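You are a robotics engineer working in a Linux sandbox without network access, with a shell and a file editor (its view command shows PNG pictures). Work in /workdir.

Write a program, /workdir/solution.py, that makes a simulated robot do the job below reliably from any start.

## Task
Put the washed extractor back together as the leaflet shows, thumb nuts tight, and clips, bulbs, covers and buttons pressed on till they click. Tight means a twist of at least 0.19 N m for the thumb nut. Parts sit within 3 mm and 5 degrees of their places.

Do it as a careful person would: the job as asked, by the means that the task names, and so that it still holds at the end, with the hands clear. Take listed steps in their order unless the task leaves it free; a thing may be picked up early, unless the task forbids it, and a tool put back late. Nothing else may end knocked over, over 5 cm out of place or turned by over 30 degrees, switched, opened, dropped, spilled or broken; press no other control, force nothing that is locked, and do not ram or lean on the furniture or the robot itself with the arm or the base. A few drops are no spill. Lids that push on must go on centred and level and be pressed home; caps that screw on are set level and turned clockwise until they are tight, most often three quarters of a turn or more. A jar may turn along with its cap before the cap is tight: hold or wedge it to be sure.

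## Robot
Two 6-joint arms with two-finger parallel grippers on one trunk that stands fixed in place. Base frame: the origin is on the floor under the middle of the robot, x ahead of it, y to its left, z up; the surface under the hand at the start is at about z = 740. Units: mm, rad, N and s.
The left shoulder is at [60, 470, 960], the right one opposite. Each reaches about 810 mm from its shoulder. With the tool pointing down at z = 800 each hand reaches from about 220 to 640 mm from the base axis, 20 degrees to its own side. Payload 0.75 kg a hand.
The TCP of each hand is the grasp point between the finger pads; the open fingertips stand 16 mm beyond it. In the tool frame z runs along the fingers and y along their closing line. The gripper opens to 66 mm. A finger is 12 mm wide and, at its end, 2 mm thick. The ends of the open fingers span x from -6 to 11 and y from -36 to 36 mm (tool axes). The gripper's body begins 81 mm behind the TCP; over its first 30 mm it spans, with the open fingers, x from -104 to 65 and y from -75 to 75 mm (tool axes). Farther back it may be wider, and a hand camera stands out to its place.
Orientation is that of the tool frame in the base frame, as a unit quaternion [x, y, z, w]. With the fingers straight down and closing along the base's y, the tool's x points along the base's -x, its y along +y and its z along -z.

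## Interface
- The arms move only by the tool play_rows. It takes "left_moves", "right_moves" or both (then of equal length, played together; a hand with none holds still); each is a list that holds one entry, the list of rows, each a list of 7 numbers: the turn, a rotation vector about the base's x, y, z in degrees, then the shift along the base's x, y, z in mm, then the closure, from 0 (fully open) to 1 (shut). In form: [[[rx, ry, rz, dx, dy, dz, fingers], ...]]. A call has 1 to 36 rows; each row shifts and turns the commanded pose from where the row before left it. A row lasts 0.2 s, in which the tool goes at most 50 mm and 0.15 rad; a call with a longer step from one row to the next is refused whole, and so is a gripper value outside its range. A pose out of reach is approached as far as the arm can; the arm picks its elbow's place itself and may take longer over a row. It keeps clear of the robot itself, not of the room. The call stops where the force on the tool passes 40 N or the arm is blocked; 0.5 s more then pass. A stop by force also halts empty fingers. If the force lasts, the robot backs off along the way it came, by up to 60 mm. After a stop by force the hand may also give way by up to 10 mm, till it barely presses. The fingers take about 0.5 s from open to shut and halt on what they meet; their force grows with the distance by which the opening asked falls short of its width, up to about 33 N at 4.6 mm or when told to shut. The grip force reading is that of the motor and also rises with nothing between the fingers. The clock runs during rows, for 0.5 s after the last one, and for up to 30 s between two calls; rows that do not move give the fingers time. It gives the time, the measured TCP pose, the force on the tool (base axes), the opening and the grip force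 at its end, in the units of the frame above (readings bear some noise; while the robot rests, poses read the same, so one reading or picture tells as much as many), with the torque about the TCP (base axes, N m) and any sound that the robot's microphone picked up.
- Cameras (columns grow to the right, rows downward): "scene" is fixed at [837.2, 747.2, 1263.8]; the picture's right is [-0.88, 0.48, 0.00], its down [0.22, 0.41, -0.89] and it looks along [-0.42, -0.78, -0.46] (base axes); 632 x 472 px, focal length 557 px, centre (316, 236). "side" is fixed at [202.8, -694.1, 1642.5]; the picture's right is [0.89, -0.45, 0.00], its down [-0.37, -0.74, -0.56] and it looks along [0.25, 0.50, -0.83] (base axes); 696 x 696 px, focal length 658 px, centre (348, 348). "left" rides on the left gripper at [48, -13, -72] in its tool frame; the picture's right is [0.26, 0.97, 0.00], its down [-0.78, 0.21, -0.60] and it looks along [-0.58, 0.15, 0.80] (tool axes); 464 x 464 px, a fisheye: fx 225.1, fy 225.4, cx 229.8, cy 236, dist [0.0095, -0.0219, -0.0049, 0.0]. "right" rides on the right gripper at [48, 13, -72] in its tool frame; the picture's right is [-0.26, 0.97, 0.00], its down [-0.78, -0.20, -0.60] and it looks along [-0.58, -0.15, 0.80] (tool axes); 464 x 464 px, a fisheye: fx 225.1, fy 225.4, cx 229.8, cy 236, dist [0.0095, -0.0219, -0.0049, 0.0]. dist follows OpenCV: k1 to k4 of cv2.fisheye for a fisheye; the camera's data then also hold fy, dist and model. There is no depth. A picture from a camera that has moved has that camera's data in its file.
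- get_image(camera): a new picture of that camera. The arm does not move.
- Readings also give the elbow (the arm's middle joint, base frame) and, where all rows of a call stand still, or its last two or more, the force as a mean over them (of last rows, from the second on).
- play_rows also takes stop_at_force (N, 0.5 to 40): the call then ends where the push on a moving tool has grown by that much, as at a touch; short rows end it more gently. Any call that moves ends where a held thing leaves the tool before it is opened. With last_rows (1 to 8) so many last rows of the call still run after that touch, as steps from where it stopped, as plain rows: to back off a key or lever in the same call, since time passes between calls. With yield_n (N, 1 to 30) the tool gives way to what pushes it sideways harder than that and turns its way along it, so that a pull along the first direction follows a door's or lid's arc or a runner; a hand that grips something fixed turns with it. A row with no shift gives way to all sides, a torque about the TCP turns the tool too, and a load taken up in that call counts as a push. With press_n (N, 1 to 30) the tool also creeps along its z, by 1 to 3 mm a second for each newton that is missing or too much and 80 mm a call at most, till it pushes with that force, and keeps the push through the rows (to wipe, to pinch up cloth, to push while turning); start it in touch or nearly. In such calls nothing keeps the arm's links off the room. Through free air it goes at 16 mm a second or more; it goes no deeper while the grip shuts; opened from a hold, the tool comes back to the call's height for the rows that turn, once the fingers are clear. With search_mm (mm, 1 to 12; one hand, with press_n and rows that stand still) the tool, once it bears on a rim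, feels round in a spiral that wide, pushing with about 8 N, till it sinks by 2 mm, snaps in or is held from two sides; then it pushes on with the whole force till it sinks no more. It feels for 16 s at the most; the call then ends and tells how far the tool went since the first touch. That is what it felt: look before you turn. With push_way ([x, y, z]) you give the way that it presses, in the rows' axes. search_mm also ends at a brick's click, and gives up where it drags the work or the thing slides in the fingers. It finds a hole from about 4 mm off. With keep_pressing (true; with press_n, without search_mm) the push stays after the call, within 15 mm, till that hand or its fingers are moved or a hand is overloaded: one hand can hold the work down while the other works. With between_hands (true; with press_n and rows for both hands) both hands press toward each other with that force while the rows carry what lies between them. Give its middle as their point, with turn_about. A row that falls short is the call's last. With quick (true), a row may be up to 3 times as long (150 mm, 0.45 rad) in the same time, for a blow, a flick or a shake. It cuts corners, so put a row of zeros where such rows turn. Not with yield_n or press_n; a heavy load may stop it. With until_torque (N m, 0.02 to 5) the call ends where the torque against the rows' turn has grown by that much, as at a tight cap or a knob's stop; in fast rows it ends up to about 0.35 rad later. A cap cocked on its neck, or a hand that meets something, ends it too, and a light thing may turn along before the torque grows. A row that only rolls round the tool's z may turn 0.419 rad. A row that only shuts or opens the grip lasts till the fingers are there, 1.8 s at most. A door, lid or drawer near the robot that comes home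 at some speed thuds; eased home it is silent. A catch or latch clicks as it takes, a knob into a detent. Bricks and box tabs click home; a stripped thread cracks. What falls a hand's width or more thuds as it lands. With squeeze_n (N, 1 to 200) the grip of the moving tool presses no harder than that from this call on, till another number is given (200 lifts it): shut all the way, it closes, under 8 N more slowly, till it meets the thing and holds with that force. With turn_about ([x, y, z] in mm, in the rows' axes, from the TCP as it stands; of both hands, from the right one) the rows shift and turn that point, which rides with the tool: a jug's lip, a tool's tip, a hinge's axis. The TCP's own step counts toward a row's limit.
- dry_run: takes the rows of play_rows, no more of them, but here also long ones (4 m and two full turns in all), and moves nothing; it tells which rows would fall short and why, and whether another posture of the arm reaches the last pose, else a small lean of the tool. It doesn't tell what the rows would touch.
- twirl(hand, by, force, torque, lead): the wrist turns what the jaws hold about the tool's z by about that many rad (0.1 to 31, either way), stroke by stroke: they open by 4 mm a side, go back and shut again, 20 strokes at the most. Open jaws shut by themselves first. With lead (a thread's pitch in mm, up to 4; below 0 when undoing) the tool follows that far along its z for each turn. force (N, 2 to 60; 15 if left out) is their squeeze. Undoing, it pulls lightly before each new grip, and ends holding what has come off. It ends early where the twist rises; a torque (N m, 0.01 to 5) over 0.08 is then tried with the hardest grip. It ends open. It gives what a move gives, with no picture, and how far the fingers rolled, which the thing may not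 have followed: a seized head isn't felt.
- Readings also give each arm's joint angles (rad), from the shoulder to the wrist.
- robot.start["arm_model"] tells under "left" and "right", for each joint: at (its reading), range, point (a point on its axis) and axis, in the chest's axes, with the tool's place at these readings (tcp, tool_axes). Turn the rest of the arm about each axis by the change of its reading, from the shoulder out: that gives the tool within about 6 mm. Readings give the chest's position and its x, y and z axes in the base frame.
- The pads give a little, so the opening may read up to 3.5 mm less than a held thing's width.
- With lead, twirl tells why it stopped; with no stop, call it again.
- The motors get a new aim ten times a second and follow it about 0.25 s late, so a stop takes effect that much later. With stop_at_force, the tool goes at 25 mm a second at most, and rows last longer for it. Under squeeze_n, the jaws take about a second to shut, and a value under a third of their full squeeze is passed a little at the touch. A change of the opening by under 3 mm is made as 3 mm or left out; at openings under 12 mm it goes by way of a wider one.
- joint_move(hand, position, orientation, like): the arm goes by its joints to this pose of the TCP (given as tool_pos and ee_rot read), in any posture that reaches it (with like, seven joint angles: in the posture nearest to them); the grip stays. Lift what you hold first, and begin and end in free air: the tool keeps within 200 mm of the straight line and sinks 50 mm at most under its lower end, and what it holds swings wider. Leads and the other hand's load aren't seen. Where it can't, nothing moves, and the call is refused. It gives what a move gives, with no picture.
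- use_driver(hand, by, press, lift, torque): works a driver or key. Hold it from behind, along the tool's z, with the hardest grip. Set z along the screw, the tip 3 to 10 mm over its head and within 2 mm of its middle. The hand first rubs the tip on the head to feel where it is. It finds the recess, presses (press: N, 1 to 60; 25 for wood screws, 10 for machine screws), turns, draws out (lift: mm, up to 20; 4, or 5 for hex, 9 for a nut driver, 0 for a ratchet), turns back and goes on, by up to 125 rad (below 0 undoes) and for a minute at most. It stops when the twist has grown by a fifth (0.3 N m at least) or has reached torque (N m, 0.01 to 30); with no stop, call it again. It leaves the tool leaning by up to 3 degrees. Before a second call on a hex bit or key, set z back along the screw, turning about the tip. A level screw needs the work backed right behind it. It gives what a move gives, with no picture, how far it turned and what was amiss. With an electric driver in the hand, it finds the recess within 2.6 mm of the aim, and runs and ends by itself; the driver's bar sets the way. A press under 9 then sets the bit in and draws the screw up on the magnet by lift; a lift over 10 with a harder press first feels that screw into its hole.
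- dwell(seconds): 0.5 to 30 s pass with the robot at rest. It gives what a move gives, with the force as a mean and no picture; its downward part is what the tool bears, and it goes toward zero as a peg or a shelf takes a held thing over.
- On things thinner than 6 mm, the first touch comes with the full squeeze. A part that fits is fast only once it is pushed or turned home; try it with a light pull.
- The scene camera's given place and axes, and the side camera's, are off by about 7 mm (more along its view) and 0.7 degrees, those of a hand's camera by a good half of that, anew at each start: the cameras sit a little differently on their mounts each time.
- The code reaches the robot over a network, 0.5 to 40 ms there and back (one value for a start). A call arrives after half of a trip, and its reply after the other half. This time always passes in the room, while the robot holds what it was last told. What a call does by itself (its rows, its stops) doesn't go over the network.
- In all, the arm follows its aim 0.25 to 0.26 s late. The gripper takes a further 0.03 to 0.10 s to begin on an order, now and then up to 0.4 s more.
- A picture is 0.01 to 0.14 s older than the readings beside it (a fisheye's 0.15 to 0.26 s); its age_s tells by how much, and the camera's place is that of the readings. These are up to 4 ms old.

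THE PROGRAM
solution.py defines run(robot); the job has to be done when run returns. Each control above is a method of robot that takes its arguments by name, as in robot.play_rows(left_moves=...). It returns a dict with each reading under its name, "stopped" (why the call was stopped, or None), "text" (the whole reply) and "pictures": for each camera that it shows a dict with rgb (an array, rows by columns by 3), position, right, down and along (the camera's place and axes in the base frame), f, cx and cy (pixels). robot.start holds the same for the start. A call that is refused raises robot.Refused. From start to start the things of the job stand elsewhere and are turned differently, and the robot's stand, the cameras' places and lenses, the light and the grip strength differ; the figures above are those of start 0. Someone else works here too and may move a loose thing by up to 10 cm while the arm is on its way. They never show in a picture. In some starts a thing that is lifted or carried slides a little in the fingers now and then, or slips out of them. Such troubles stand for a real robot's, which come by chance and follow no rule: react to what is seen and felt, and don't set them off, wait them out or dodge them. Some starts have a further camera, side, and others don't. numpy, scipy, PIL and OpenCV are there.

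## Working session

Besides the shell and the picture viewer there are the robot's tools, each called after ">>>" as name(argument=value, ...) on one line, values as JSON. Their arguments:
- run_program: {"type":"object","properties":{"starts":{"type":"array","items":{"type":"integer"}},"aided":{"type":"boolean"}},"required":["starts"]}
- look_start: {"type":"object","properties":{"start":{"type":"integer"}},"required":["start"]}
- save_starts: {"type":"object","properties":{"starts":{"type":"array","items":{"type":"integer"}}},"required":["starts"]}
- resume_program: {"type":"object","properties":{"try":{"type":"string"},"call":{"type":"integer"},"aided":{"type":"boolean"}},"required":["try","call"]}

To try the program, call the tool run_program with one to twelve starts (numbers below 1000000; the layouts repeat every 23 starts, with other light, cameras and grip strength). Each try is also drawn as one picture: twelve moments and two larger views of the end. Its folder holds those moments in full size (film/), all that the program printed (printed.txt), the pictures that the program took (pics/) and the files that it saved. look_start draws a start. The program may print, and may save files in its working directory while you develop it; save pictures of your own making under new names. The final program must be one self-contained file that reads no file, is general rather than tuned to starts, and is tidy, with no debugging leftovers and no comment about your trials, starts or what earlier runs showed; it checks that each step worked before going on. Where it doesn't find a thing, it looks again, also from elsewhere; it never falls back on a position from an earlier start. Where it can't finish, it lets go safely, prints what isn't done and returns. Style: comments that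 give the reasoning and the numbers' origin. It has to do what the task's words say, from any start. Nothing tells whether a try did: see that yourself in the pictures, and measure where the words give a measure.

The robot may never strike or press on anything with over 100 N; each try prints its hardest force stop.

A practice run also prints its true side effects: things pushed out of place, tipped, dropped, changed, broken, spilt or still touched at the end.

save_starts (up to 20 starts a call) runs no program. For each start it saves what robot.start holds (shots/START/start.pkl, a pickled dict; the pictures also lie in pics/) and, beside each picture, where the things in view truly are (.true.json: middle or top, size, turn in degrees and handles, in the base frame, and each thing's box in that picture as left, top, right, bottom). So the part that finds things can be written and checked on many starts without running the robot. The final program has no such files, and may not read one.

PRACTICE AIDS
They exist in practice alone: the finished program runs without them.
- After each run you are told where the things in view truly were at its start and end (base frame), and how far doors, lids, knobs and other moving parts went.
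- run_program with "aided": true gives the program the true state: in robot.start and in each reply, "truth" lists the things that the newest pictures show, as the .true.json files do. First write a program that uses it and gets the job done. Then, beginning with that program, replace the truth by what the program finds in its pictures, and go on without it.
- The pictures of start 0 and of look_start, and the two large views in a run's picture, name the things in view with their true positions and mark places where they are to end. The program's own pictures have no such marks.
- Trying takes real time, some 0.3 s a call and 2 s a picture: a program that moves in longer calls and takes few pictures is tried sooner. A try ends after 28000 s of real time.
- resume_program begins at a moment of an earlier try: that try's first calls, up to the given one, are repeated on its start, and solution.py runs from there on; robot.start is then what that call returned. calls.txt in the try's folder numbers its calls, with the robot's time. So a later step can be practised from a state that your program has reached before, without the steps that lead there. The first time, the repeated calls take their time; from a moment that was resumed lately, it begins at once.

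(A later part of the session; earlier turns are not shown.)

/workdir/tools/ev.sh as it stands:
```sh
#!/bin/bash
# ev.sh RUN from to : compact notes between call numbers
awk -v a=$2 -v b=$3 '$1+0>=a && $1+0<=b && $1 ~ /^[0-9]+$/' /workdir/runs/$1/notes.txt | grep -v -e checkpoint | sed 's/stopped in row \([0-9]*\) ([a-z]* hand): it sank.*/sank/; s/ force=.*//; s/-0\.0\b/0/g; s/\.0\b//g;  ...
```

```bash
cd /workdir; e(){ echo "== $*"; bash tools/ev.sh 016_start$1 $2 $3 | grep -v -e " body " -e " free " | cut -c1-${4:-140}; }; e 52 755 945 | grep -v "inspect" | head -30; bash tools/ev.sh 016_start52 790 945 | grep inspect | awk 'NR%3==1' | cut -c1-120;  python3 dev/jt.py 016_start52 l 792 812; grep -h -E "SWEEP|TIGHT" runs/016_start{46,56,58}/notes.txt | cut -d' ' -f1,3- | cut -c1-70 | paste - - | cut -c1-120
```

```text
== 52 755 945
757 l stroke by=45.00 z=3.30 before=[0.5 -0.3 5.9] after=[2.9 0.7 5.8] twist=0.11 F=[-6 7.2 7] w0=23.80 w=23.50
760 l TIGHT turned=7.60 firm=2 misses=5 z=3.30
760 l MOVE nut at=[468.8 372.5 743.4] tilts=[-28 -28] cost=142.67 to=seat
763 l find nut merit=1.00 moved=[1 0.7 0.1 -0.1 0 0]
766 l find nut merit=1.00 moved=[0 0.2 1.5 -0.1 0 0]
769 l grip off=[0.2 0.1 0 -0.3 0 0] missed=0.65 width=23.80 want=24.60
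773 l sight nut held=0.92 slid=[0.1 0.1 -1.2 0.2 -0.1 0.3] w=23.80
777 l sight nut held=0.95 slid=[0.2 0 -0.3 0.2 -0.3 0.4] w=23.80
779 l offered at=[-0.7 0.1 16.3] bias=[0 0 0]
780 lower[0.5 0.8 13.9][1.2 2.1 14.1][1.2 2.2 14.2][1 2.1 14.1]
784 > the left: [0.8, -0.3, -6.5]
785 l searched at=[0.8 2.8 7.7]
789 l SWEEP tilt=36 by=75.00 cost=105.96
804 l stroke by=75.00 z=9.00 before=[-0.3 -0.4 8.8] after=[1.5 -0.6 13.4] twist=None F=[9.7 -12.5 -2.1] w0=0.00 w=0.00
812 l stroke by=75.00 z=9.00 before=[-0.5 -0.3 8.3] after=[2.1 -1.2 9] twist=None F=[-0.8 0.3 1.6] w0=0.00 w=0.00
821 l stroke by=75.00 z=9.00 before=[1 0.3 9.9] after=[1 0.9 9.7] twist=None F=[4.8 -7.7 -3] w0=0.00 w=0.00
838 l TIGHT turned=0.00 firm=0 misses=6 z=9.00
838 r SWEEP tilt=40 by=60.00 cost=123.25
855 r stroke by=60.00 z=9.00 before=[0.7 -0.3 9.2] after=[-0.1 -1.8 8.9] twist=None F=[-1.4 -1.5 -1] w0=5.10 w=5.10
871 r stroke by=60.00 z=9.00 before=[0.5 -1.4 8.1] after=[0 -2 8.1] twist=None F=[11.8 10.7 0] w0=5.10 w=5.10
879 r stroke by=60.00 z=9.00 before=[-0.1 0.2 9.3] after=[-0.1 -1.9 7.8] twist=None F=[-7.5 -6 3.7] w0=5.10 w=5.10
887 r stroke by=60.00 z=9.00 before=[0.2 0.4 8.2] after=[-0.9 -1.3 7.8] twist=None F=[2.8 1.9 3.8] w0=5.10 w=5.10
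890 r TIGHT turned=0.00 firm=0 misses=6 z=9.00
890 l SWEEP tilt=32 by=75.00 cost=147.56
921 l stroke by=75.00 z=9.00 before=[-0.5 0 7.9] after=[-0.8 -0.3 5.4] twist=None F=[-8.8 9.7 1.9] w0=5.10 w=5.10
929 l stroke by=75.00 z=9.00 before=[-0.7 0.1 8.9] after=[-0.2 -2.3 6.7] twist=None F=[-8.6 9.1 1.7] w0=0.00 w=0.00
938 l stroke by=75.00 z=9.00 before=[-0.9 -1.4 8.1] after=[-1.3 -1.8 9.2] twist=None F=[-0.2 -0.1 -2.2] w0=0.00 w=0.00
941 l TIGHT turned=0.00 firm=0 misses=6 z=9.00
941 FAILED a nut doesn't get tight
793 l inspect nut at=[0.3 -0.1 2.2] want=9.00 sup=0.09 n=97 true=
816 l inspect nut at=[-0.3 0 1.3] want=9.00 sup=0.09 n=97 true=
843 r inspect nut at=[0 -0.3 -1.2] want=9.00 sup=0.04 n=96 true=
866 r inspect nut at=[0 0.1 -0.1] want=9.00 sup=0.03 n=95 true=
895 l inspect nut at=[-0.9 0.2 -0.6] want=9.00 sup=0.05 n=95 true=
916 l inspect nut at=[-0.4 0 2.8] want=9.00 sup=0.05 n=97 true=
794 n 3 w36 dc -0.01  1.00  2.35 | dq -0.00  0.99  2.02 | c-q  1.19  2.41 -4.12 -2.48  0.01 | [564.1 17.1 824.3]
795 n 3 w36 dc -0.04  0.83  0.50 | dq -0.00  0.98  0.28 | c-q  1.15  2.26 -3.90 -2.18 -0.21 | [565.7 16.7 813.8]
796 n 2 w36 dc  0.01 -0.33 -1.11 | dq  0.04  0.11 -0.84 | c-q  1.12  1.82 -4.17 -2.38 -0.36 | [565.6 13.6 816.9]
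797 n 2 w36 dc  0.01  0.67  1.07 | dq -0.03  0.89 -0.26 | c-q  1.17  1.60 -2.83 -2.61 -0.95 | [563.6 18.5 807.0]
798 n 3 w36 dc -0.01 -5.83  1.34 | dq  0.02 -3.04 -0.73 | c-q  1.14 -1.19 -0.76 -2.88 -1.89 | [566.1 13.8 844.9]
801 n 3 w36 dc  0.00  3.06  0.92 | dq  0.01  0.14  2.70 | c-q  1.11  1.72 -2.42 -2.40 -0.56 | [565.9 15.0 830.8]
802 n 3 w36 dc  0.02  1.28  0.62 | dq  0.03  1.51  0.34 | c-q  1.10  1.50 -2.14 -2.55 -1.07 | [564.3 16.4 812.1]
803 n 2 w36 dc -0.01 -2.10  0.04 | dq  0.03 -0.11  0.01 | c-q  1.07 -0.49 -2.11 -2.59 -1.37 | [564.4 15.8 813.6]
804 n 4 w0 dc  0.00  0.00  0.00 | dq  0.01 -1.02  1.34 | c-q  1.06  0.53 -3.45 -2.57 -0.18 | [564.2 14.1 818.1]
805 n 2 w36 dc  0.00  0.00  0.00 | dq  0.01  0.06 -0.68 | c-q  1.05  0.47 -2.78 -2.70 -0.85 | [564.6 14.0 821.0]
806 n 2 w36 dc -0.28 -1.39 -2.52 | dq  0.01 -1.41 -1.59 | c-q  0.76  0.49 -3.71 -2.45 -0.56 | [563.9 14.9 843.1]
809 n 3 w36 dc  0.19  3.39  1.34 | dq -0.01  1.67  1.02 | c-q  0.99  2.18 -2.92 -2.67 -0.53 | [564.1 16.1 822.1]
810 n 2 w36 dc  0.02  0.76  0.19 | dq -0.00  0.71  0.26 | c-q  1.01  2.23 -3.00 -2.72 -0.78 | [564.3 16.4 813.5]
811 n 2 w36 dc  0.02 -0.37 -0.17 | dq  0.00  0.09 -0.03 | c-q  1.03  1.77 -3.13 -2.63 -0.95 | [564.6 16.2 813.0]
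812 n 4 w0 dc  0.00  0.00  0.00 | dq  0.20 -0.00 -0.04 | c-q  0.82  1.77 -3.10 -2.53 -0.71 | [563.7 13.6 813.8]
178 r SWEEP  tilt=1.08 by=240.00 cost=20.86	326 r TIGHT  turned=6.35 firm=3 misses=3 z=-18.50
382 r SWEEP  tilt=1.08 by=240.00 cost=18.45	553 r TIGHT  turned=6.97 firm=3 misses=1 z=3.35
599 r SWEEP  tilt=27 by=105.00 cost=63.97	764 r TIGHT  turned=4.38 firm=0 misses=6 z=5.10
764 r SWEEP  tilt=21 by=135.00 cost=106.16	835 r TIGHT  turned=1.12 firm=0 misses=6 z=3.65
835 r SWEEP  tilt=21 by=37.50 cost=122.72	912 r TIGHT  turned=0.42 firm=0 misses=6 z=3.14
179 r SWEEP  tilt=27 by=75.00 cost=84.51	265 r TIGHT  turned=1.04 firm=0 misses=6 z=-13.25
265 r SWEEP  tilt=27 by=90.00 cost=125.00	351 r TIGHT  turned=1.25 firm=0 misses=6 z=-14.42
351 l SWEEP  tilt=40 by=45.00 cost=137.39	447 l TIGHT  turned=0.75 firm=0 misses=6 z=-14.95
506 r SWEEP  tilt=21 by=90.00 cost=59.35	575 r TIGHT  turned=0.75 firm=0 misses=6 z=8.55
575 l SWEEP  tilt=27 by=75.00 cost=86.99	654 l TIGHT  turned=0.83 firm=0 misses=6 z=8.33
654 r SWEEP  tilt=15 by=135.00 cost=100.07	732 r TIGHT  turned=1.50 firm=0 misses=6 z=6.35
160 l SWEEP  tilt=32 by=75.00 cost=95.85	389 l TIGHT  turned=4.79 firm=0 misses=6 z=-16.68
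389 r SWEEP  tilt=32 by=60.00 cost=107.31	497 r TIGHT  turned=1.71 firm=3 misses=2 z=-18.50
557 l SWEEP  tilt=27 by=90.00 cost=64.15	733 l TIGHT  turned=4.25 firm=0 misses=6 z=5.57
733 r SWEEP  tilt=27 by=90.00 cost=74.38	928 r TIGHT  turned=3.42 firm=0 misses=6 z=3.66
928 l SWEEP  tilt=21 by=135.00 cost=104.46	1079 l TIGHT  turned=1.76 firm=0 misses=6 z=3.86
```

```bash
cd /workdir && wc -l src/*.py && cat src/10_geometry.py src/20_picture.py src/30_body.py
```

```text
   201 src/10_geometry.py
   254 src/20_picture.py
    90 src/30_body.py
   235 src/35_parts.py
   233 src/40_arm.py
    72 src/60_survey.py
   122 src/65_scene.py
   205 src/70_plan.py
   278 src/72_planner.py
    32 src/75_steps.py
   330 src/80_carry.py
   242 src/90_job.py
  2294 total
import copy
import dataclasses
import functools
import itertools

import cv2
import numpy as np
from scipy.optimize import least_squares
from scipy.spatial.transform import Rotation

# ----------------------------------------------------------------------------------------------
# Poses (4 x 4, mm) and the arm's kinematics
# ----------------------------------------------------------------------------------------------

DEG = np.pi / 180
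UP = np.array([0.0, 0.0, 1.0])


def rot_x(a):
    c, s = np.cos(a), np.sin(a)
    return np.array([[1, 0, 0], [0, c, -s], [0, s, c]])


def rot_y(a):
    c, s = np.cos(a), np.sin(a)
    return np.array([[c, 0, s], [0, 1, 0], [-s, 0, c]])


def rot_z(a):
    c, s = np.cos(a), np.sin(a)
    return np.array([[c, -s, 0], [s, c, 0], [0, 0, 1]])


def to_rotvec(R):
    return Rotation.from_matrix(R).as_rotvec()


def from_rotvec(v):
    return cv2.Rodrigues(np.array(v, float))[0]


def pose(R=None, p=(0, 0, 0)):
    T = np.eye(4)
    T[:3, 3] = p
    if R is not None:
        T[:3, :3] = R
    return T


def inverse(T):
    return pose(T[:3, :3].T, -T[:3, :3].T @ T[:3, 3])


def apply(T, points):
    return np.asarray(points, float) @ T[:3, :3].T + T[:3, 3]


def shifted(T, d):
    return pose(T[:3, :3], T[:3, 3] + d)


def raised(T, height):
    return shifted(T, height * UP)


def turned(T, R, about):
    """T after the base-frame rotation R about a point."""
    return pose(R @ T[:3, :3], about + R @ (T[:3, 3] - about))


def small(x):
    """The pose of a shift and a rotation vector."""
    return pose(from_rotvec(x[3:]), x[:3])


def gap(A, B):
    """Shift and rotation vector from A to B, in A's own axes."""
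    D = inverse(A) @ B
    return np.r_[D[:3, 3], to_rotvec(D[:3, :3])]


def norm(v):
    return float(np.linalg.norm(v))


def wrap(a, period=2 * np.pi):
    return (a + period / 2) % period - period / 2


def yaw_of(T):
    return np.arctan2(T[1, 0], T[0, 0])


def lean_of(T):
    return np.arccos(np.clip(T[2, 2], -1, 1))


def tool_axes(heading, tilt):
    """Closing line level; the fingers point down and, by tilt, toward the heading."""
    return rot_z(heading) @ rot_y(np.pi - tilt)


def toward(heading):
    return np.array([np.cos(heading), np.sin(heading), 0.0])


def heading_of(T):
    return np.arctan2(-T[0, 1], T[1, 1])


class Kinematics:
    """Waist, shoulder, elbow and a roll-pitch-roll wrist; all sizes from the robot's arm_model."""

    def __init__(self, model, chest):
        real = [0, 1, 3, 4, 5, 6]  # the third of the seven listed joints does not move
        points, at = np.array(model["point"]) + chest, np.array(model["at"])
        self.limits = np.array(model["range"])[real]
        self.shoulder = points[1]
        self.sense = np.sign(model["axis"][0][2])  # one arm is the mirror image of the other
        upper = points[3] - points[1]
        self.upper, self.fore = norm(upper), norm(points[5] - points[3])
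        self.hand = norm(model["tcp"] + chest - points[5])
        out = rot_z(self.sense * at[0])[:, 0]
        self.bend = np.arctan2(upper @ out, upper[2]) - at[1]  # the upper arm is cranked

    def links(self, q):
        """The tool's pose, the joints' axes and a point on each."""
        s = self.sense
        waist = rot_z(s * q[0])
        elbow = self.shoulder + waist @ rot_y(q[1] + self.bend)[:, 2] * self.upper
        fore = waist @ rot_y(q[1] + q[2])
        wrist = elbow + fore[:, 2] * self.fore
        rolled = fore @ rot_z(s * q[3])
        R = rolled @ rot_y(q[4]) @ rot_z(s * q[5])
        axes = [s * UP, waist[:, 1], waist[:, 1], s * fore[:, 2], rolled[:, 1], s * R[:, 2]]
        points = [self.shoulder, self.shoulder, elbow, wrist, wrist, wrist]
        return pose(R, wrist + R[:, 2] * self.hand), np.array(axes), np.array(points)

    def forward(self, q):
        return self.links(q)[0]

    def jacobian(self, q, point):
        _, axes, points = self.links(q)
        return np.vstack([np.cross(axes, point - points).T, axes.T])

    def wrist(self, T):
        return T[..., :3, 3] - T[..., :3, 2] * self.hand - self.shoulder

    def bearing(self, p):
        return np.arctan2(p[1] - self.shoulder[1], p[0] - self.shoulder[0])

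    def solve(self, T):
        """Joint angles with the elbow up, for a pose or a stack of them. A pose too far away gives
        the stretched arm."""
        (x, y, z), a, b, s = self.wrist(T).T, self.upper, self.fore, self.sense
        bearing = np.arctan2(y, x)
        elbow = np.arccos(np.clip((x * x + y * y + z * z - a * a - b * b) / (2 * a * b), -1, 1))
        lift = np.arctan2(np.hypot(x, y), z) - np.arctan2(b * np.sin(elbow), a + b * np.cos(elbow))
        cb, sb, cp, sp = np.cos(bearing), np.sin(bearing), np.cos(lift + elbow), np.sin(lift + elbow)
        forearm = np.array([[cb * cp, sb * cp, -sp], [-sb, cb, 0 * cb], [cb * sp, sb * sp, cp]])
        M = np.einsum("ij...,...jk->ik...", forearm, T[..., :3, :3])
        return np.array([s * bearing, lift - self.bend, elbow + self.bend, s * np.arctan2(M[1, 2], M[0, 2]),
                         np.arccos(np.clip(M[2, 2], -1, 1)), s * np.arctan2(M[2, 1], -M[2, 0])]).T

    def reach_left(self, T):
        """How many mm farther out the wrist could go: till the arm is stretched or, low down, till
        the shoulder is at its end (a degree of it is worth 3 mm there)."""
        return np.minimum(self.upper + self.fore - 3 - np.linalg.norm(self.wrist(T), axis=-1),
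                          3 * ((self.limits[1, 1] - self.solve(T).T[1]) / DEG - 1.5))

    def spare(self, T):
        """The reach left; below 0 for a pose to keep out of. Near a straight wrist the arm flips
        it, and the last joint needs room to turn."""
        q = self.solve(T).T / DEG
        return np.where((14 < q[4]) & (q[4] < 118) & (abs(q[3]) < 115) & (abs(q[5]) < 167) & (q[2] < 170), self.reach_left(T), -1.0)

    def straight(self, A, B, step=25.0):
        """Poses along a line from A to B, without A."""
        d, w = B[:3, 3] - A[:3, 3], to_rotvec(B[:3, :3] @ A[:3, :3].T)
        n = int(max(norm(d) / step, norm(w) / 0.1)) + 1
        return [pose(from_rotvec(w * t) @ A[:3, :3], A[:3, 3] + d * t) for t in np.arange(1, n + 1) / n]

    def swing(self, A, B):
        """Poses from A to B, without A, with the wrist going round the shoulder. Such a way stays
        in reach, keeps a held part level and never winds the last joint past its end."""
        ends, tilts = [], []
        for T in (A, B):
            w = self.wrist(T)
            bearing = np.arctan2(w[1], w[0])
            ends.append(np.array([np.hypot(w[0], w[1]), w[2], bearing, wrap(heading_of(T) - bearing)]))
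            tilts.append(rot_z(-heading_of(T)) @ T[:3, :3])
        change, tip = ends[1] - ends[0], to_rotvec(tilts[1] @ tilts[0].T)
        turn = np.hypot(change[2] + change[3], norm(tip))
        length = norm([change[0], change[1], change[2] * max(ends[0][0], ends[1][0])]) + self.hand * norm(tip)
        n, out = int(max(length / 35, turn / 0.12)) + 1, []
        for t in np.arange(1, n + 1) / n:
            r, z, bearing, roll = ends[0] + t * change
            R = rot_z(bearing + roll) @ from_rotvec(tip * t) @ tilts[0]
            out.append(pose(R, self.shoulder + [r * np.cos(bearing), r * np.sin(bearing), z] + R[:, 2] * self.hand))
        return out

# ----------------------------------------------------------------------------------------------
# Shapes. A solid is an upright cylinder or box; an edge sample is a point and a tangent, with the
# top face on the tangent's left.
# ----------------------------------------------------------------------------------------------

def line(a, b, step=4.0):
    a, b = np.array(a, float), np.array(b, float)
    count = max(2, int(norm(b - a) / step))
    share = (np.arange(count)[:, None] + 1) / (count + 1)
    return np.hstack([a + share * (b - a), np.tile((b - a) / norm(b - a), (count, 1))])


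def circle(x, y, z, r, step=3.0):
    a = np.linspace(0, 2 * np.pi, max(16, int(2 * np.pi * r / step)), endpoint=False)
    return np.stack([x + r * np.cos(a), y + r * np.sin(a), z + 0 * a, -np.sin(a), np.cos(a), 0 * a], 1)


def rectangle(x, y, z, half_x, half_y, step=4.0):
    corners = [(x + i * half_x, y + j * half_y, z) for i, j in ((-1, -1), (1, -1), (1, 1), (-1, 1))]
    return np.vstack([line(corners[i - 1], corners[i], step) for i in range(4)])


def hole(edges):
    return edges * [1, 1, 1, -1, -1, -1]


class Cylinder:
    def __init__(self, radius, low, high, x=0.0, y=0.0):
        self.radius, self.low, self.high, self.middle = radius, low, high, np.array([x, y])

    def rim(self, z):
        return circle(*self.middle, z, self.radius, max(2.0, self.radius / 10))

    def uprights(self, eye):
        """Where the side's outline stands as seen from the eye."""
        d = eye[:2] - self.middle
        half = np.arccos(min(self.radius / (norm(d) + 1e-9), 1))
        return [self.middle + self.radius * rot_z(np.arctan2(d[1], d[0]) + s * half)[:2, 0] for s in (-1, 1)]

    def beside(self, P):
        return np.hypot(*(P[:, :2] - self.middle).T) - self.radius

    def crossing(self, P, D):
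        """The stretch of each ray P + t D that lies within the outline."""
        p, d = P[:, :2] - self.middle, D[:, :2]
        a, b = (d * d).sum(1) + 1e-12, (p * d).sum(1)
        root = np.sqrt(np.maximum(b * b - a * ((p * p).sum(1) - self.radius ** 2), 0))
        return (-b - root) / a, (-b + root) / a


class Box:
    def __init__(self, half_x, half_y, low, high, x=0.0, y=0.0, corner=0.0):
        self.half, self.low, self.high, self.middle = np.array([half_x, half_y]), low, high, np.array([x, y])
        self.corner = corner  # the radius of its upright edges

    def rim(self, z):
        edges = rectangle(*self.middle, z, *self.half)
        return edges[self.beside(edges) < 0.2]

    def uprights(self, eye):
        axes = [self.middle + (self.half - self.corner) * (i, j) for i in (-1, 1) for j in (-1, 1)]
        return [u for a in axes for u in Cylinder(self.corner, 0, 0, *a).uprights(eye)] if self.corner else axes

    def beside(self, P):
        d = np.abs(P[:, :2] - self.middle) - self.half + self.corner
        return np.hypot(*np.maximum(d, 0).T) + np.minimum(d.max(1), 0) - self.corner

    def crossing(self, P, D):
        ends = (np.array([-self.half, self.half])[:, None] + self.middle - P[:, :2]) / (D[:, :2] + 1e-9)
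        return ends.min(0).max(1), ends.max(0).min(1)


def distance(solids, P):
    """From each point to the nearest solid; below zero inside one."""
    out = np.full(len(P), np.inf)
    for solid in solids:
        a, b = solid.beside(P), np.maximum(solid.low - P[:, 2], P[:, 2] - solid.high)
        out = np.minimum(out, np.hypot(np.maximum(a, 0), np.maximum(b, 0)) + np.minimum(np.maximum(a, b), 0))
    return out


def hidden(solids, P, eye):
    """Which points have more than a millimetre of solid between them and the eye."""
    D = eye - P
    length, out = np.linalg.norm(D, axis=1), np.zeros(len(P), bool)
    for solid in solids:
        enter, leave = solid.crossing(P, D)
        ends = (np.array([[solid.low], [solid.high]]) - P[:, 2]) / (D[:, 2] + 1e-9)
        inside = np.minimum(np.minimum(leave, ends.max(0)), 1) - np.maximum(np.maximum(enter, ends.min(0)), 0)
        out |= inside * length > 1
    return out


def outline(solids, others, eye):
    """The edge samples that bound some solids as seen from the eye, less those behind others."""
    E = np.vstack([s.rim(z) for s in solids for z in (s.low, s.high)]
                  + [line((*u, s.low), (*u, s.high), 2) for s in solids if s.high - s.low > 4 for u in s.uprights(eye)])
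    across = np.cross(eye - E[:, :3], E[:, 3:])
    across /= np.linalg.norm(across, axis=1, keepdims=True) + 1e-9
    left, right = (hidden(solids, 2 * (E[:, :3] + 0.6 * s * across) - eye, eye) for s in (1, -1))
    return np.where(right[:, None], hole(E), E)[(left != right) & ~hidden(others, E[:, :3], eye)]


# ----------------------------------------------------------------------------------------------
# Pictures and edge fitting
# ----------------------------------------------------------------------------------------------

MESH = "mesh"  # as a tone: the picture's texture


class Picture:
    """A hand camera's fisheye picture. Points are given in the camera's frame."""

    def __init__(self, data):
        self.raw = np.asarray(data["rgb"], np.uint8)
        self.cast = np.ones(3, np.float32)
        self.focal = np.array([data["f"], data.get("fy", data["f"])])
        self.centre = np.array([data["cx"], data["cy"]])
        self.dist = np.array(data["dist"])
        axes = np.array([data["right"], data["down"], data["along"]]).T
        self.pose = self.given = pose(Rotation.from_matrix(axes).as_matrix(), data["position"])
        self.free = self.disc = np.zeros(self.raw.shape[:2], np.uint8)  # free: the lens's disc less the fingers
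        cv2.circle(self.disc, tuple(int(c) for c in self.centre), 233, 1, -1)
        self.disc[[0, 1, -2, -1]] = self.disc[:, [0, 1, -2, -1]] = 0

    def logs(self):
        """The logs of the colours, a little blurred; in them a contrast is the same in light and shade."""
        return cv2.GaussianBlur(np.log(self.raw + np.float32(15)), (0, 0), 0.8)

    def texture(self):
        """High on a mesh, which varies in two directions at once; low on faces and straight edges."""
        both = cv2.GaussianBlur(np.sqrt(cv2.cornerMinEigenVal(self.logs.mean(2), 5, 3).clip(0)), (0, 0), 2.2)
        return 150 * both / (cv2.blur(cv2.dilate(both, np.ones((21, 21))), (9, 9)) + 0.008)

    def pale(self):
        """High for white alone."""
        return np.minimum.reduce(cv2.split(self.raw)).astype(np.float32)

    def _stretch(self, angle):
        a, k = np.minimum(angle * angle, 1.7), self.dist
        return 1 + a * (k[0] + a * (k[1] + a * (k[2] + a * k[3])))

    def project(self, P):
        r = np.hypot(P[..., 0], P[..., 1]) + 1e-9
        angle = np.arctan2(r, P[..., 2])
        return P[..., :2] * (angle * self._stretch(angle) / r)[..., None] * self.focal + self.centre

    def ray(self, uv):
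        x = (np.asarray(uv, float) - self.centre) / self.focal
        angle = r = np.hypot(x[..., 0], x[..., 1]) + 1e-9
        for _ in range(6):
            angle = r / self._stretch(angle)
        return np.concatenate([x * (np.sin(angle) / r)[..., None], np.cos(angle)[..., None]], -1)

    @staticmethod
    def sample(image, uv):
        """The image's values at a list or a grid of pixels."""
        if not uv.size:
            return np.zeros(uv.shape[:-1] + image.shape[2:], image.dtype)
        if uv.ndim == 2:  # OpenCV takes rows of limited length
            return np.concatenate([Picture.sample(image, uv[None, i:i + 30000])[0] for i in range(0, len(uv), 30000)])
        return cv2.remap(image, uv.astype(np.float32), None, cv2.INTER_LINEAR)

    def pixels(self, points):
        """The pixels of points in the base frame."""
        return self.project(apply(inverse(self.pose), points))

    def unhidden(self, points, things):
        """Which points lie clear of the things, each its solids and its pose."""
        shown = np.ones(len(points), bool)
        for solids, T in things:
            back = inverse(T)
            shown &= ~hidden(solids, apply(back, points), apply(back, self.pose[:3, 3]))
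        return shown

    def sees(self, points, things=()):
        """Which points lie clear of the fingers too."""
        return (self.sample(self.free, self.pixels(points)) > 0) & self.unhidden(points, things)

    def strengths(self, T, edges, shifts, tone, contrast):
        """For each shift of a thing at T and each of its edge samples: how much of its contrast
        the picture has there (0 to 1), and whether the fingers leave it in view."""
        P = apply(T, edges[:, :3])
        along = self.pixels(P + 0.1 * edges[:, 3:] @ T[:3, :3].T) - self.pixels(P)
        across = 1.8 * along[:, ::-1] * [1, -1] / (np.linalg.norm(along, axis=1, keepdims=True) + 1e-9)
        uv, image = self.pixels(P + shifts[:, None]), self.texture if tone is MESH else self.logs
        step = self.sample(image, uv + across) - self.sample(image, uv - across)
        if tone is MESH:
            strength = step / 25
        else:
            strength = np.linalg.norm(step, axis=2) / 0.3 if tone is None else step @ np.float32(tone) / min(0.7 * contrast, 0.4)
        return strength.clip(0, 1), self.sample(self.free, uv)

    def offsets(self, T, edges, reach, tone):
        """For each edge sample of a thing at T (base frame): how far along its normal the picture
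        has an edge (px), how steep that is, and how the offset changes with a small motion of the
        thing in its own axes. With a tone (a mix of the colours, or an image) only a rise of it
        toward the face counts, without one any change of colour."""
        M = inverse(self.pose) @ T
        P = apply(M, edges[:, :3])
        uv = self.project(P)
        slopes = np.stack([self.project(P + 0.01 * axis) - uv for axis in M[:3, :3].T], 1) * 100
        along = (slopes * edges[:, 3:, None]).sum(1)
        along /= np.linalg.norm(along, axis=1, keepdims=True) + 1e-9
        normal = along[:, ::-1] * [1, -1]
        steps = np.arange(-reach - 1, reach + 1.01, 0.5)
        grid = uv[:, None] + steps[:, None] * normal[:, None]
        image = tone if isinstance(tone, np.ndarray) else self.texture if tone is MESH else self.raw
        profile = sum(self.sample(image, grid + k * along[:, None]).astype(np.float32) for k in (-0.8, 0, 0.8)) / 3
        if isinstance(tone, tuple):
            profile = profile @ (tone / self.cast)
        rise, at = (profile[:, 3:] - profile[:, :-3]) / 1.5, (steps[3:] + steps[:-3]) / 2
        if rise.ndim == 3:
            rise = np.linalg.norm(rise, axis=2)
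        peak = (rise[:, 1:-1] >= rise[:, :-2]) & (rise[:, 1:-1] > rise[:, 2:])
        merit = peak * np.maximum(rise[:, 1:-1], 0) * np.exp(-(at[1:-1] / reach) ** 2)
        best, row = merit.argmax(1) + 1, np.arange(len(uv))
        a, b, c = rise[row, best - 1], rise[row, best], rise[row, best + 1]
        offset = at[best] + np.clip(0.25 * (a - c) / np.minimum(a - 2 * b + c, -1e-6), -0.5, 0.5)
        shift = (slopes * normal[:, None]).sum(2)
        sharp = 0.45 if tone is MESH else 1  # a mesh's border is ragged
        return sharp * offset, b * (merit.max(1) > 0), sharp * np.hstack([shift, np.cross(edges[:, :3], shift)])


class Fit:
    """A thing's pose refined on the edges of a picture, looked for within so many pixels, round
    after round. `edges(T)` gives them, as pairs of samples and the tone that shows them. The prior
    is a pose and its spread along and about the given axes. Blur and shading make a thing look a
    little larger or smaller (`bleed`, in px, give or take `doubt`), which says nothing of its distance."""

    def __init__(self, picture, T, edges, reaches, prior, spread, axes=np.eye(3), bleed=0.0, doubt=0.01):
        own = np.eye(7) / np.r_[spread, doubt][:, None]
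        own[:6, :6] = own[:6, :6] @ np.kron(np.eye(2), axes.T @ T[:3, :3])
        stiffness = information = own.T @ own
        self.pose, self.support, self.count = T, 0.0, 0
        for reach in reaches:
            groups = [(samples[picture.sees(apply(self.pose, samples[:, :3]))], tone) for samples, tone in edges(self.pose)]
            seen = [picture.offsets(self.pose, samples, reach, tone) for samples, tone in groups if len(samples)]
            if not seen:
                break
            offset, slope, J = (np.concatenate(x) for x in zip(*seen))
            offset, J = offset + bleed, np.c_[J, np.ones(len(J))]
            trust, pull, x = np.clip((slope - 2.5) / 10, 0, 1), np.r_[gap(self.pose, prior), 0], np.zeros(7)  # grain stays under 2.5
            for share in (1, 0.5, 0.3, 0.2):  # outliers lose their say step by step
                weight = 2 * trust / (1 + ((offset - J @ x) / max(reach * share, 0.6)) ** 2) ** 2
                information = J.T @ (J * weight[:, None]) + stiffness
                x = np.linalg.solve(information, J.T @ (weight * offset) + stiffness @ pull)
            self.pose = self.pose @ small(x[:6])
            agree = np.minimum(4 * trust, 1) * (np.abs(offset - J @ x) < 0.9)
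            self.support, self.count = float(agree.mean()), len(offset)
        self.information = information[:6, :6]

# ----------------------------------------------------------------------------------------------
# The extractor's body, measured in the hand cameras' pictures. Its frame: x along the long side,
# y toward the back (away from the buttons), z = 0 in the top face.
# ----------------------------------------------------------------------------------------------

TABLE = 740.0
BODY_HEIGHT = 52.3
BODY_HALF = (179.5, 112.7)
FAN = (0.0, 32.3)
WELLS = [(-120.0, 32.3), (120.0, 32.3)]
POCKET = (62.1, -82.8)
STUDS = [(0.0, -32.7), (0.0, 97.3)]
PEGS = [(-120.0, -32.7), (120.0, -32.7)]
SOCKETS = [(-148.0, -81.0), (148.0, -81.0)]
DISCS = {"red": (-11.8, -79.9), "green": (-49.8, -79.9), "yellow": (-87.9, -79.9)}
OPENINGS = ([Cylinder(54.4, -40, 0, *FAN), Box(31.85, 18.9, -20, 0, *POCKET)] + [Box(42, 57.15, -30, 0, *w) for w in WELLS]
            + [Cylinder(13.4, 0, 0, *d) for d in DISCS.values()])
TOP_EDGES = np.vstack([rectangle(0, 0, 0, *BODY_HALF, 5)] + [hole(o.rim(0)) for o in OPENINGS])


class Casing(Box):
    def crossing(self, P, D):
        """What lies in a well can be seen through its opening."""
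        enter, leave = super().crossing(P, D)
        within = np.flatnonzero((self.beside(P) < 0) & (P[:, 2] < 0))
        if len(within):
            through = within[distance(OPENINGS, P[within] - D[within] * P[within, 2:] / D[within, 2:]) < 1e-6]
            leave[through] = enter[through]
        return enter, leave


BODY = [Casing(*BODY_HALF, -BODY_HEIGHT, 0)]


def level_grid(low, high, z, step):
    """Points on a level plane; rows go along y, columns along x."""
    x, y = np.meshgrid(np.arange(low[0], high[0], step), np.arange(low[1], high[1], step))
    return np.stack([x, y, np.full(x.shape, float(z))], -1)


def body_guesses(picture):
    """Rough poses of the body: where the picture, laid on the top face's plane, is white on the
    face and darker in its openings and round it."""
    step, z = 5.0, TABLE + BODY_HEIGHT
    grid = level_grid((0, -650), (950, 650), z, step)
    uv = picture.pixels(grid)
    pale, free = picture.sample(picture.pale(), uv), picture.sample(picture.free, uv)
    white = np.percentile(pale[free > 0], 95)
    evidence = (np.clip((pale / white - 0.8) / 0.12, -1, 1) * free).astype(np.float32)
    window = level_grid((-240, -240), (241, 241), 0, step)
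    found = []
    for yaw in np.arange(0, 360, 5) * DEG:
        P = window.reshape(-1, 3) @ rot_z(yaw)
        outside = BODY[0].beside(P)
        face = (outside < 0) & (distance(OPENINGS, P) > 0)
        template = np.where(face, 1, -1.0 * (outside < 20)).astype(np.float32).reshape(window.shape[:2])
        _, score, _, (column, row) = cv2.minMaxLoc(cv2.filter2D(evidence, -1, template, borderType=cv2.BORDER_CONSTANT))
        found.append((score, pose(rot_z(yaw), grid[row, column])))
    return [T for _, T in sorted(found, key=lambda f: -f[0])[:4]]


def fit_body(picture, guess, spread, reaches, things=()):
    """Fit the top face's edges. White spreads over a darker neighbour by about 0.28 px."""
    pale = picture.pale()
    return Fit(picture, guess, lambda T: [(TOP_EDGES[picture.unhidden(apply(T, TOP_EDGES[:, :3]), things)], pale)],
               reaches, guess, spread, bleed=0.28)


def colour_cast(pictures, body):
    """The colour that the white top face takes on, where it isn't overexposed."""
    spots = level_grid((-170, -105), (170, 105), 0, 8).reshape(-1, 3)
    spots = apply(body, spots[distance(OPENINGS, spots) > 6])
    seen = np.vstack([p.sample(p.raw, p.pixels(spots[p.sees(spots)])) for p in pictures]).astype(np.float32)
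    seen = seen[(seen.max(1) < 250) & (seen.min(1) > 120)]
    return np.median(seen / seen.mean(1, keepdims=True), 0) if len(seen) > 20 else np.ones(3, np.float32)


def search_body(picture, guesses, things=()):
    """The best fit from guesses that may be a few centimetres and degrees off."""
    best = None
    for guess in guesses:
        for shift in ((0, 0, 0), (0, 0, 15), (0, 0, -15), (12, 12, 0), (-12, 12, 0), (12, -12, 0), (-12, -12, 0)):
            fit = fit_body(picture, shifted(guess, shift), [30] * 3 + [0.1] * 3, (14, 10, 7, 5, 3, 2, 2), things)
            if best is None or fit.support * fit.count > best.support * best.count:
                best = fit
            if best.support > 0.8 and best.count > 150:
                return best
    return best
```

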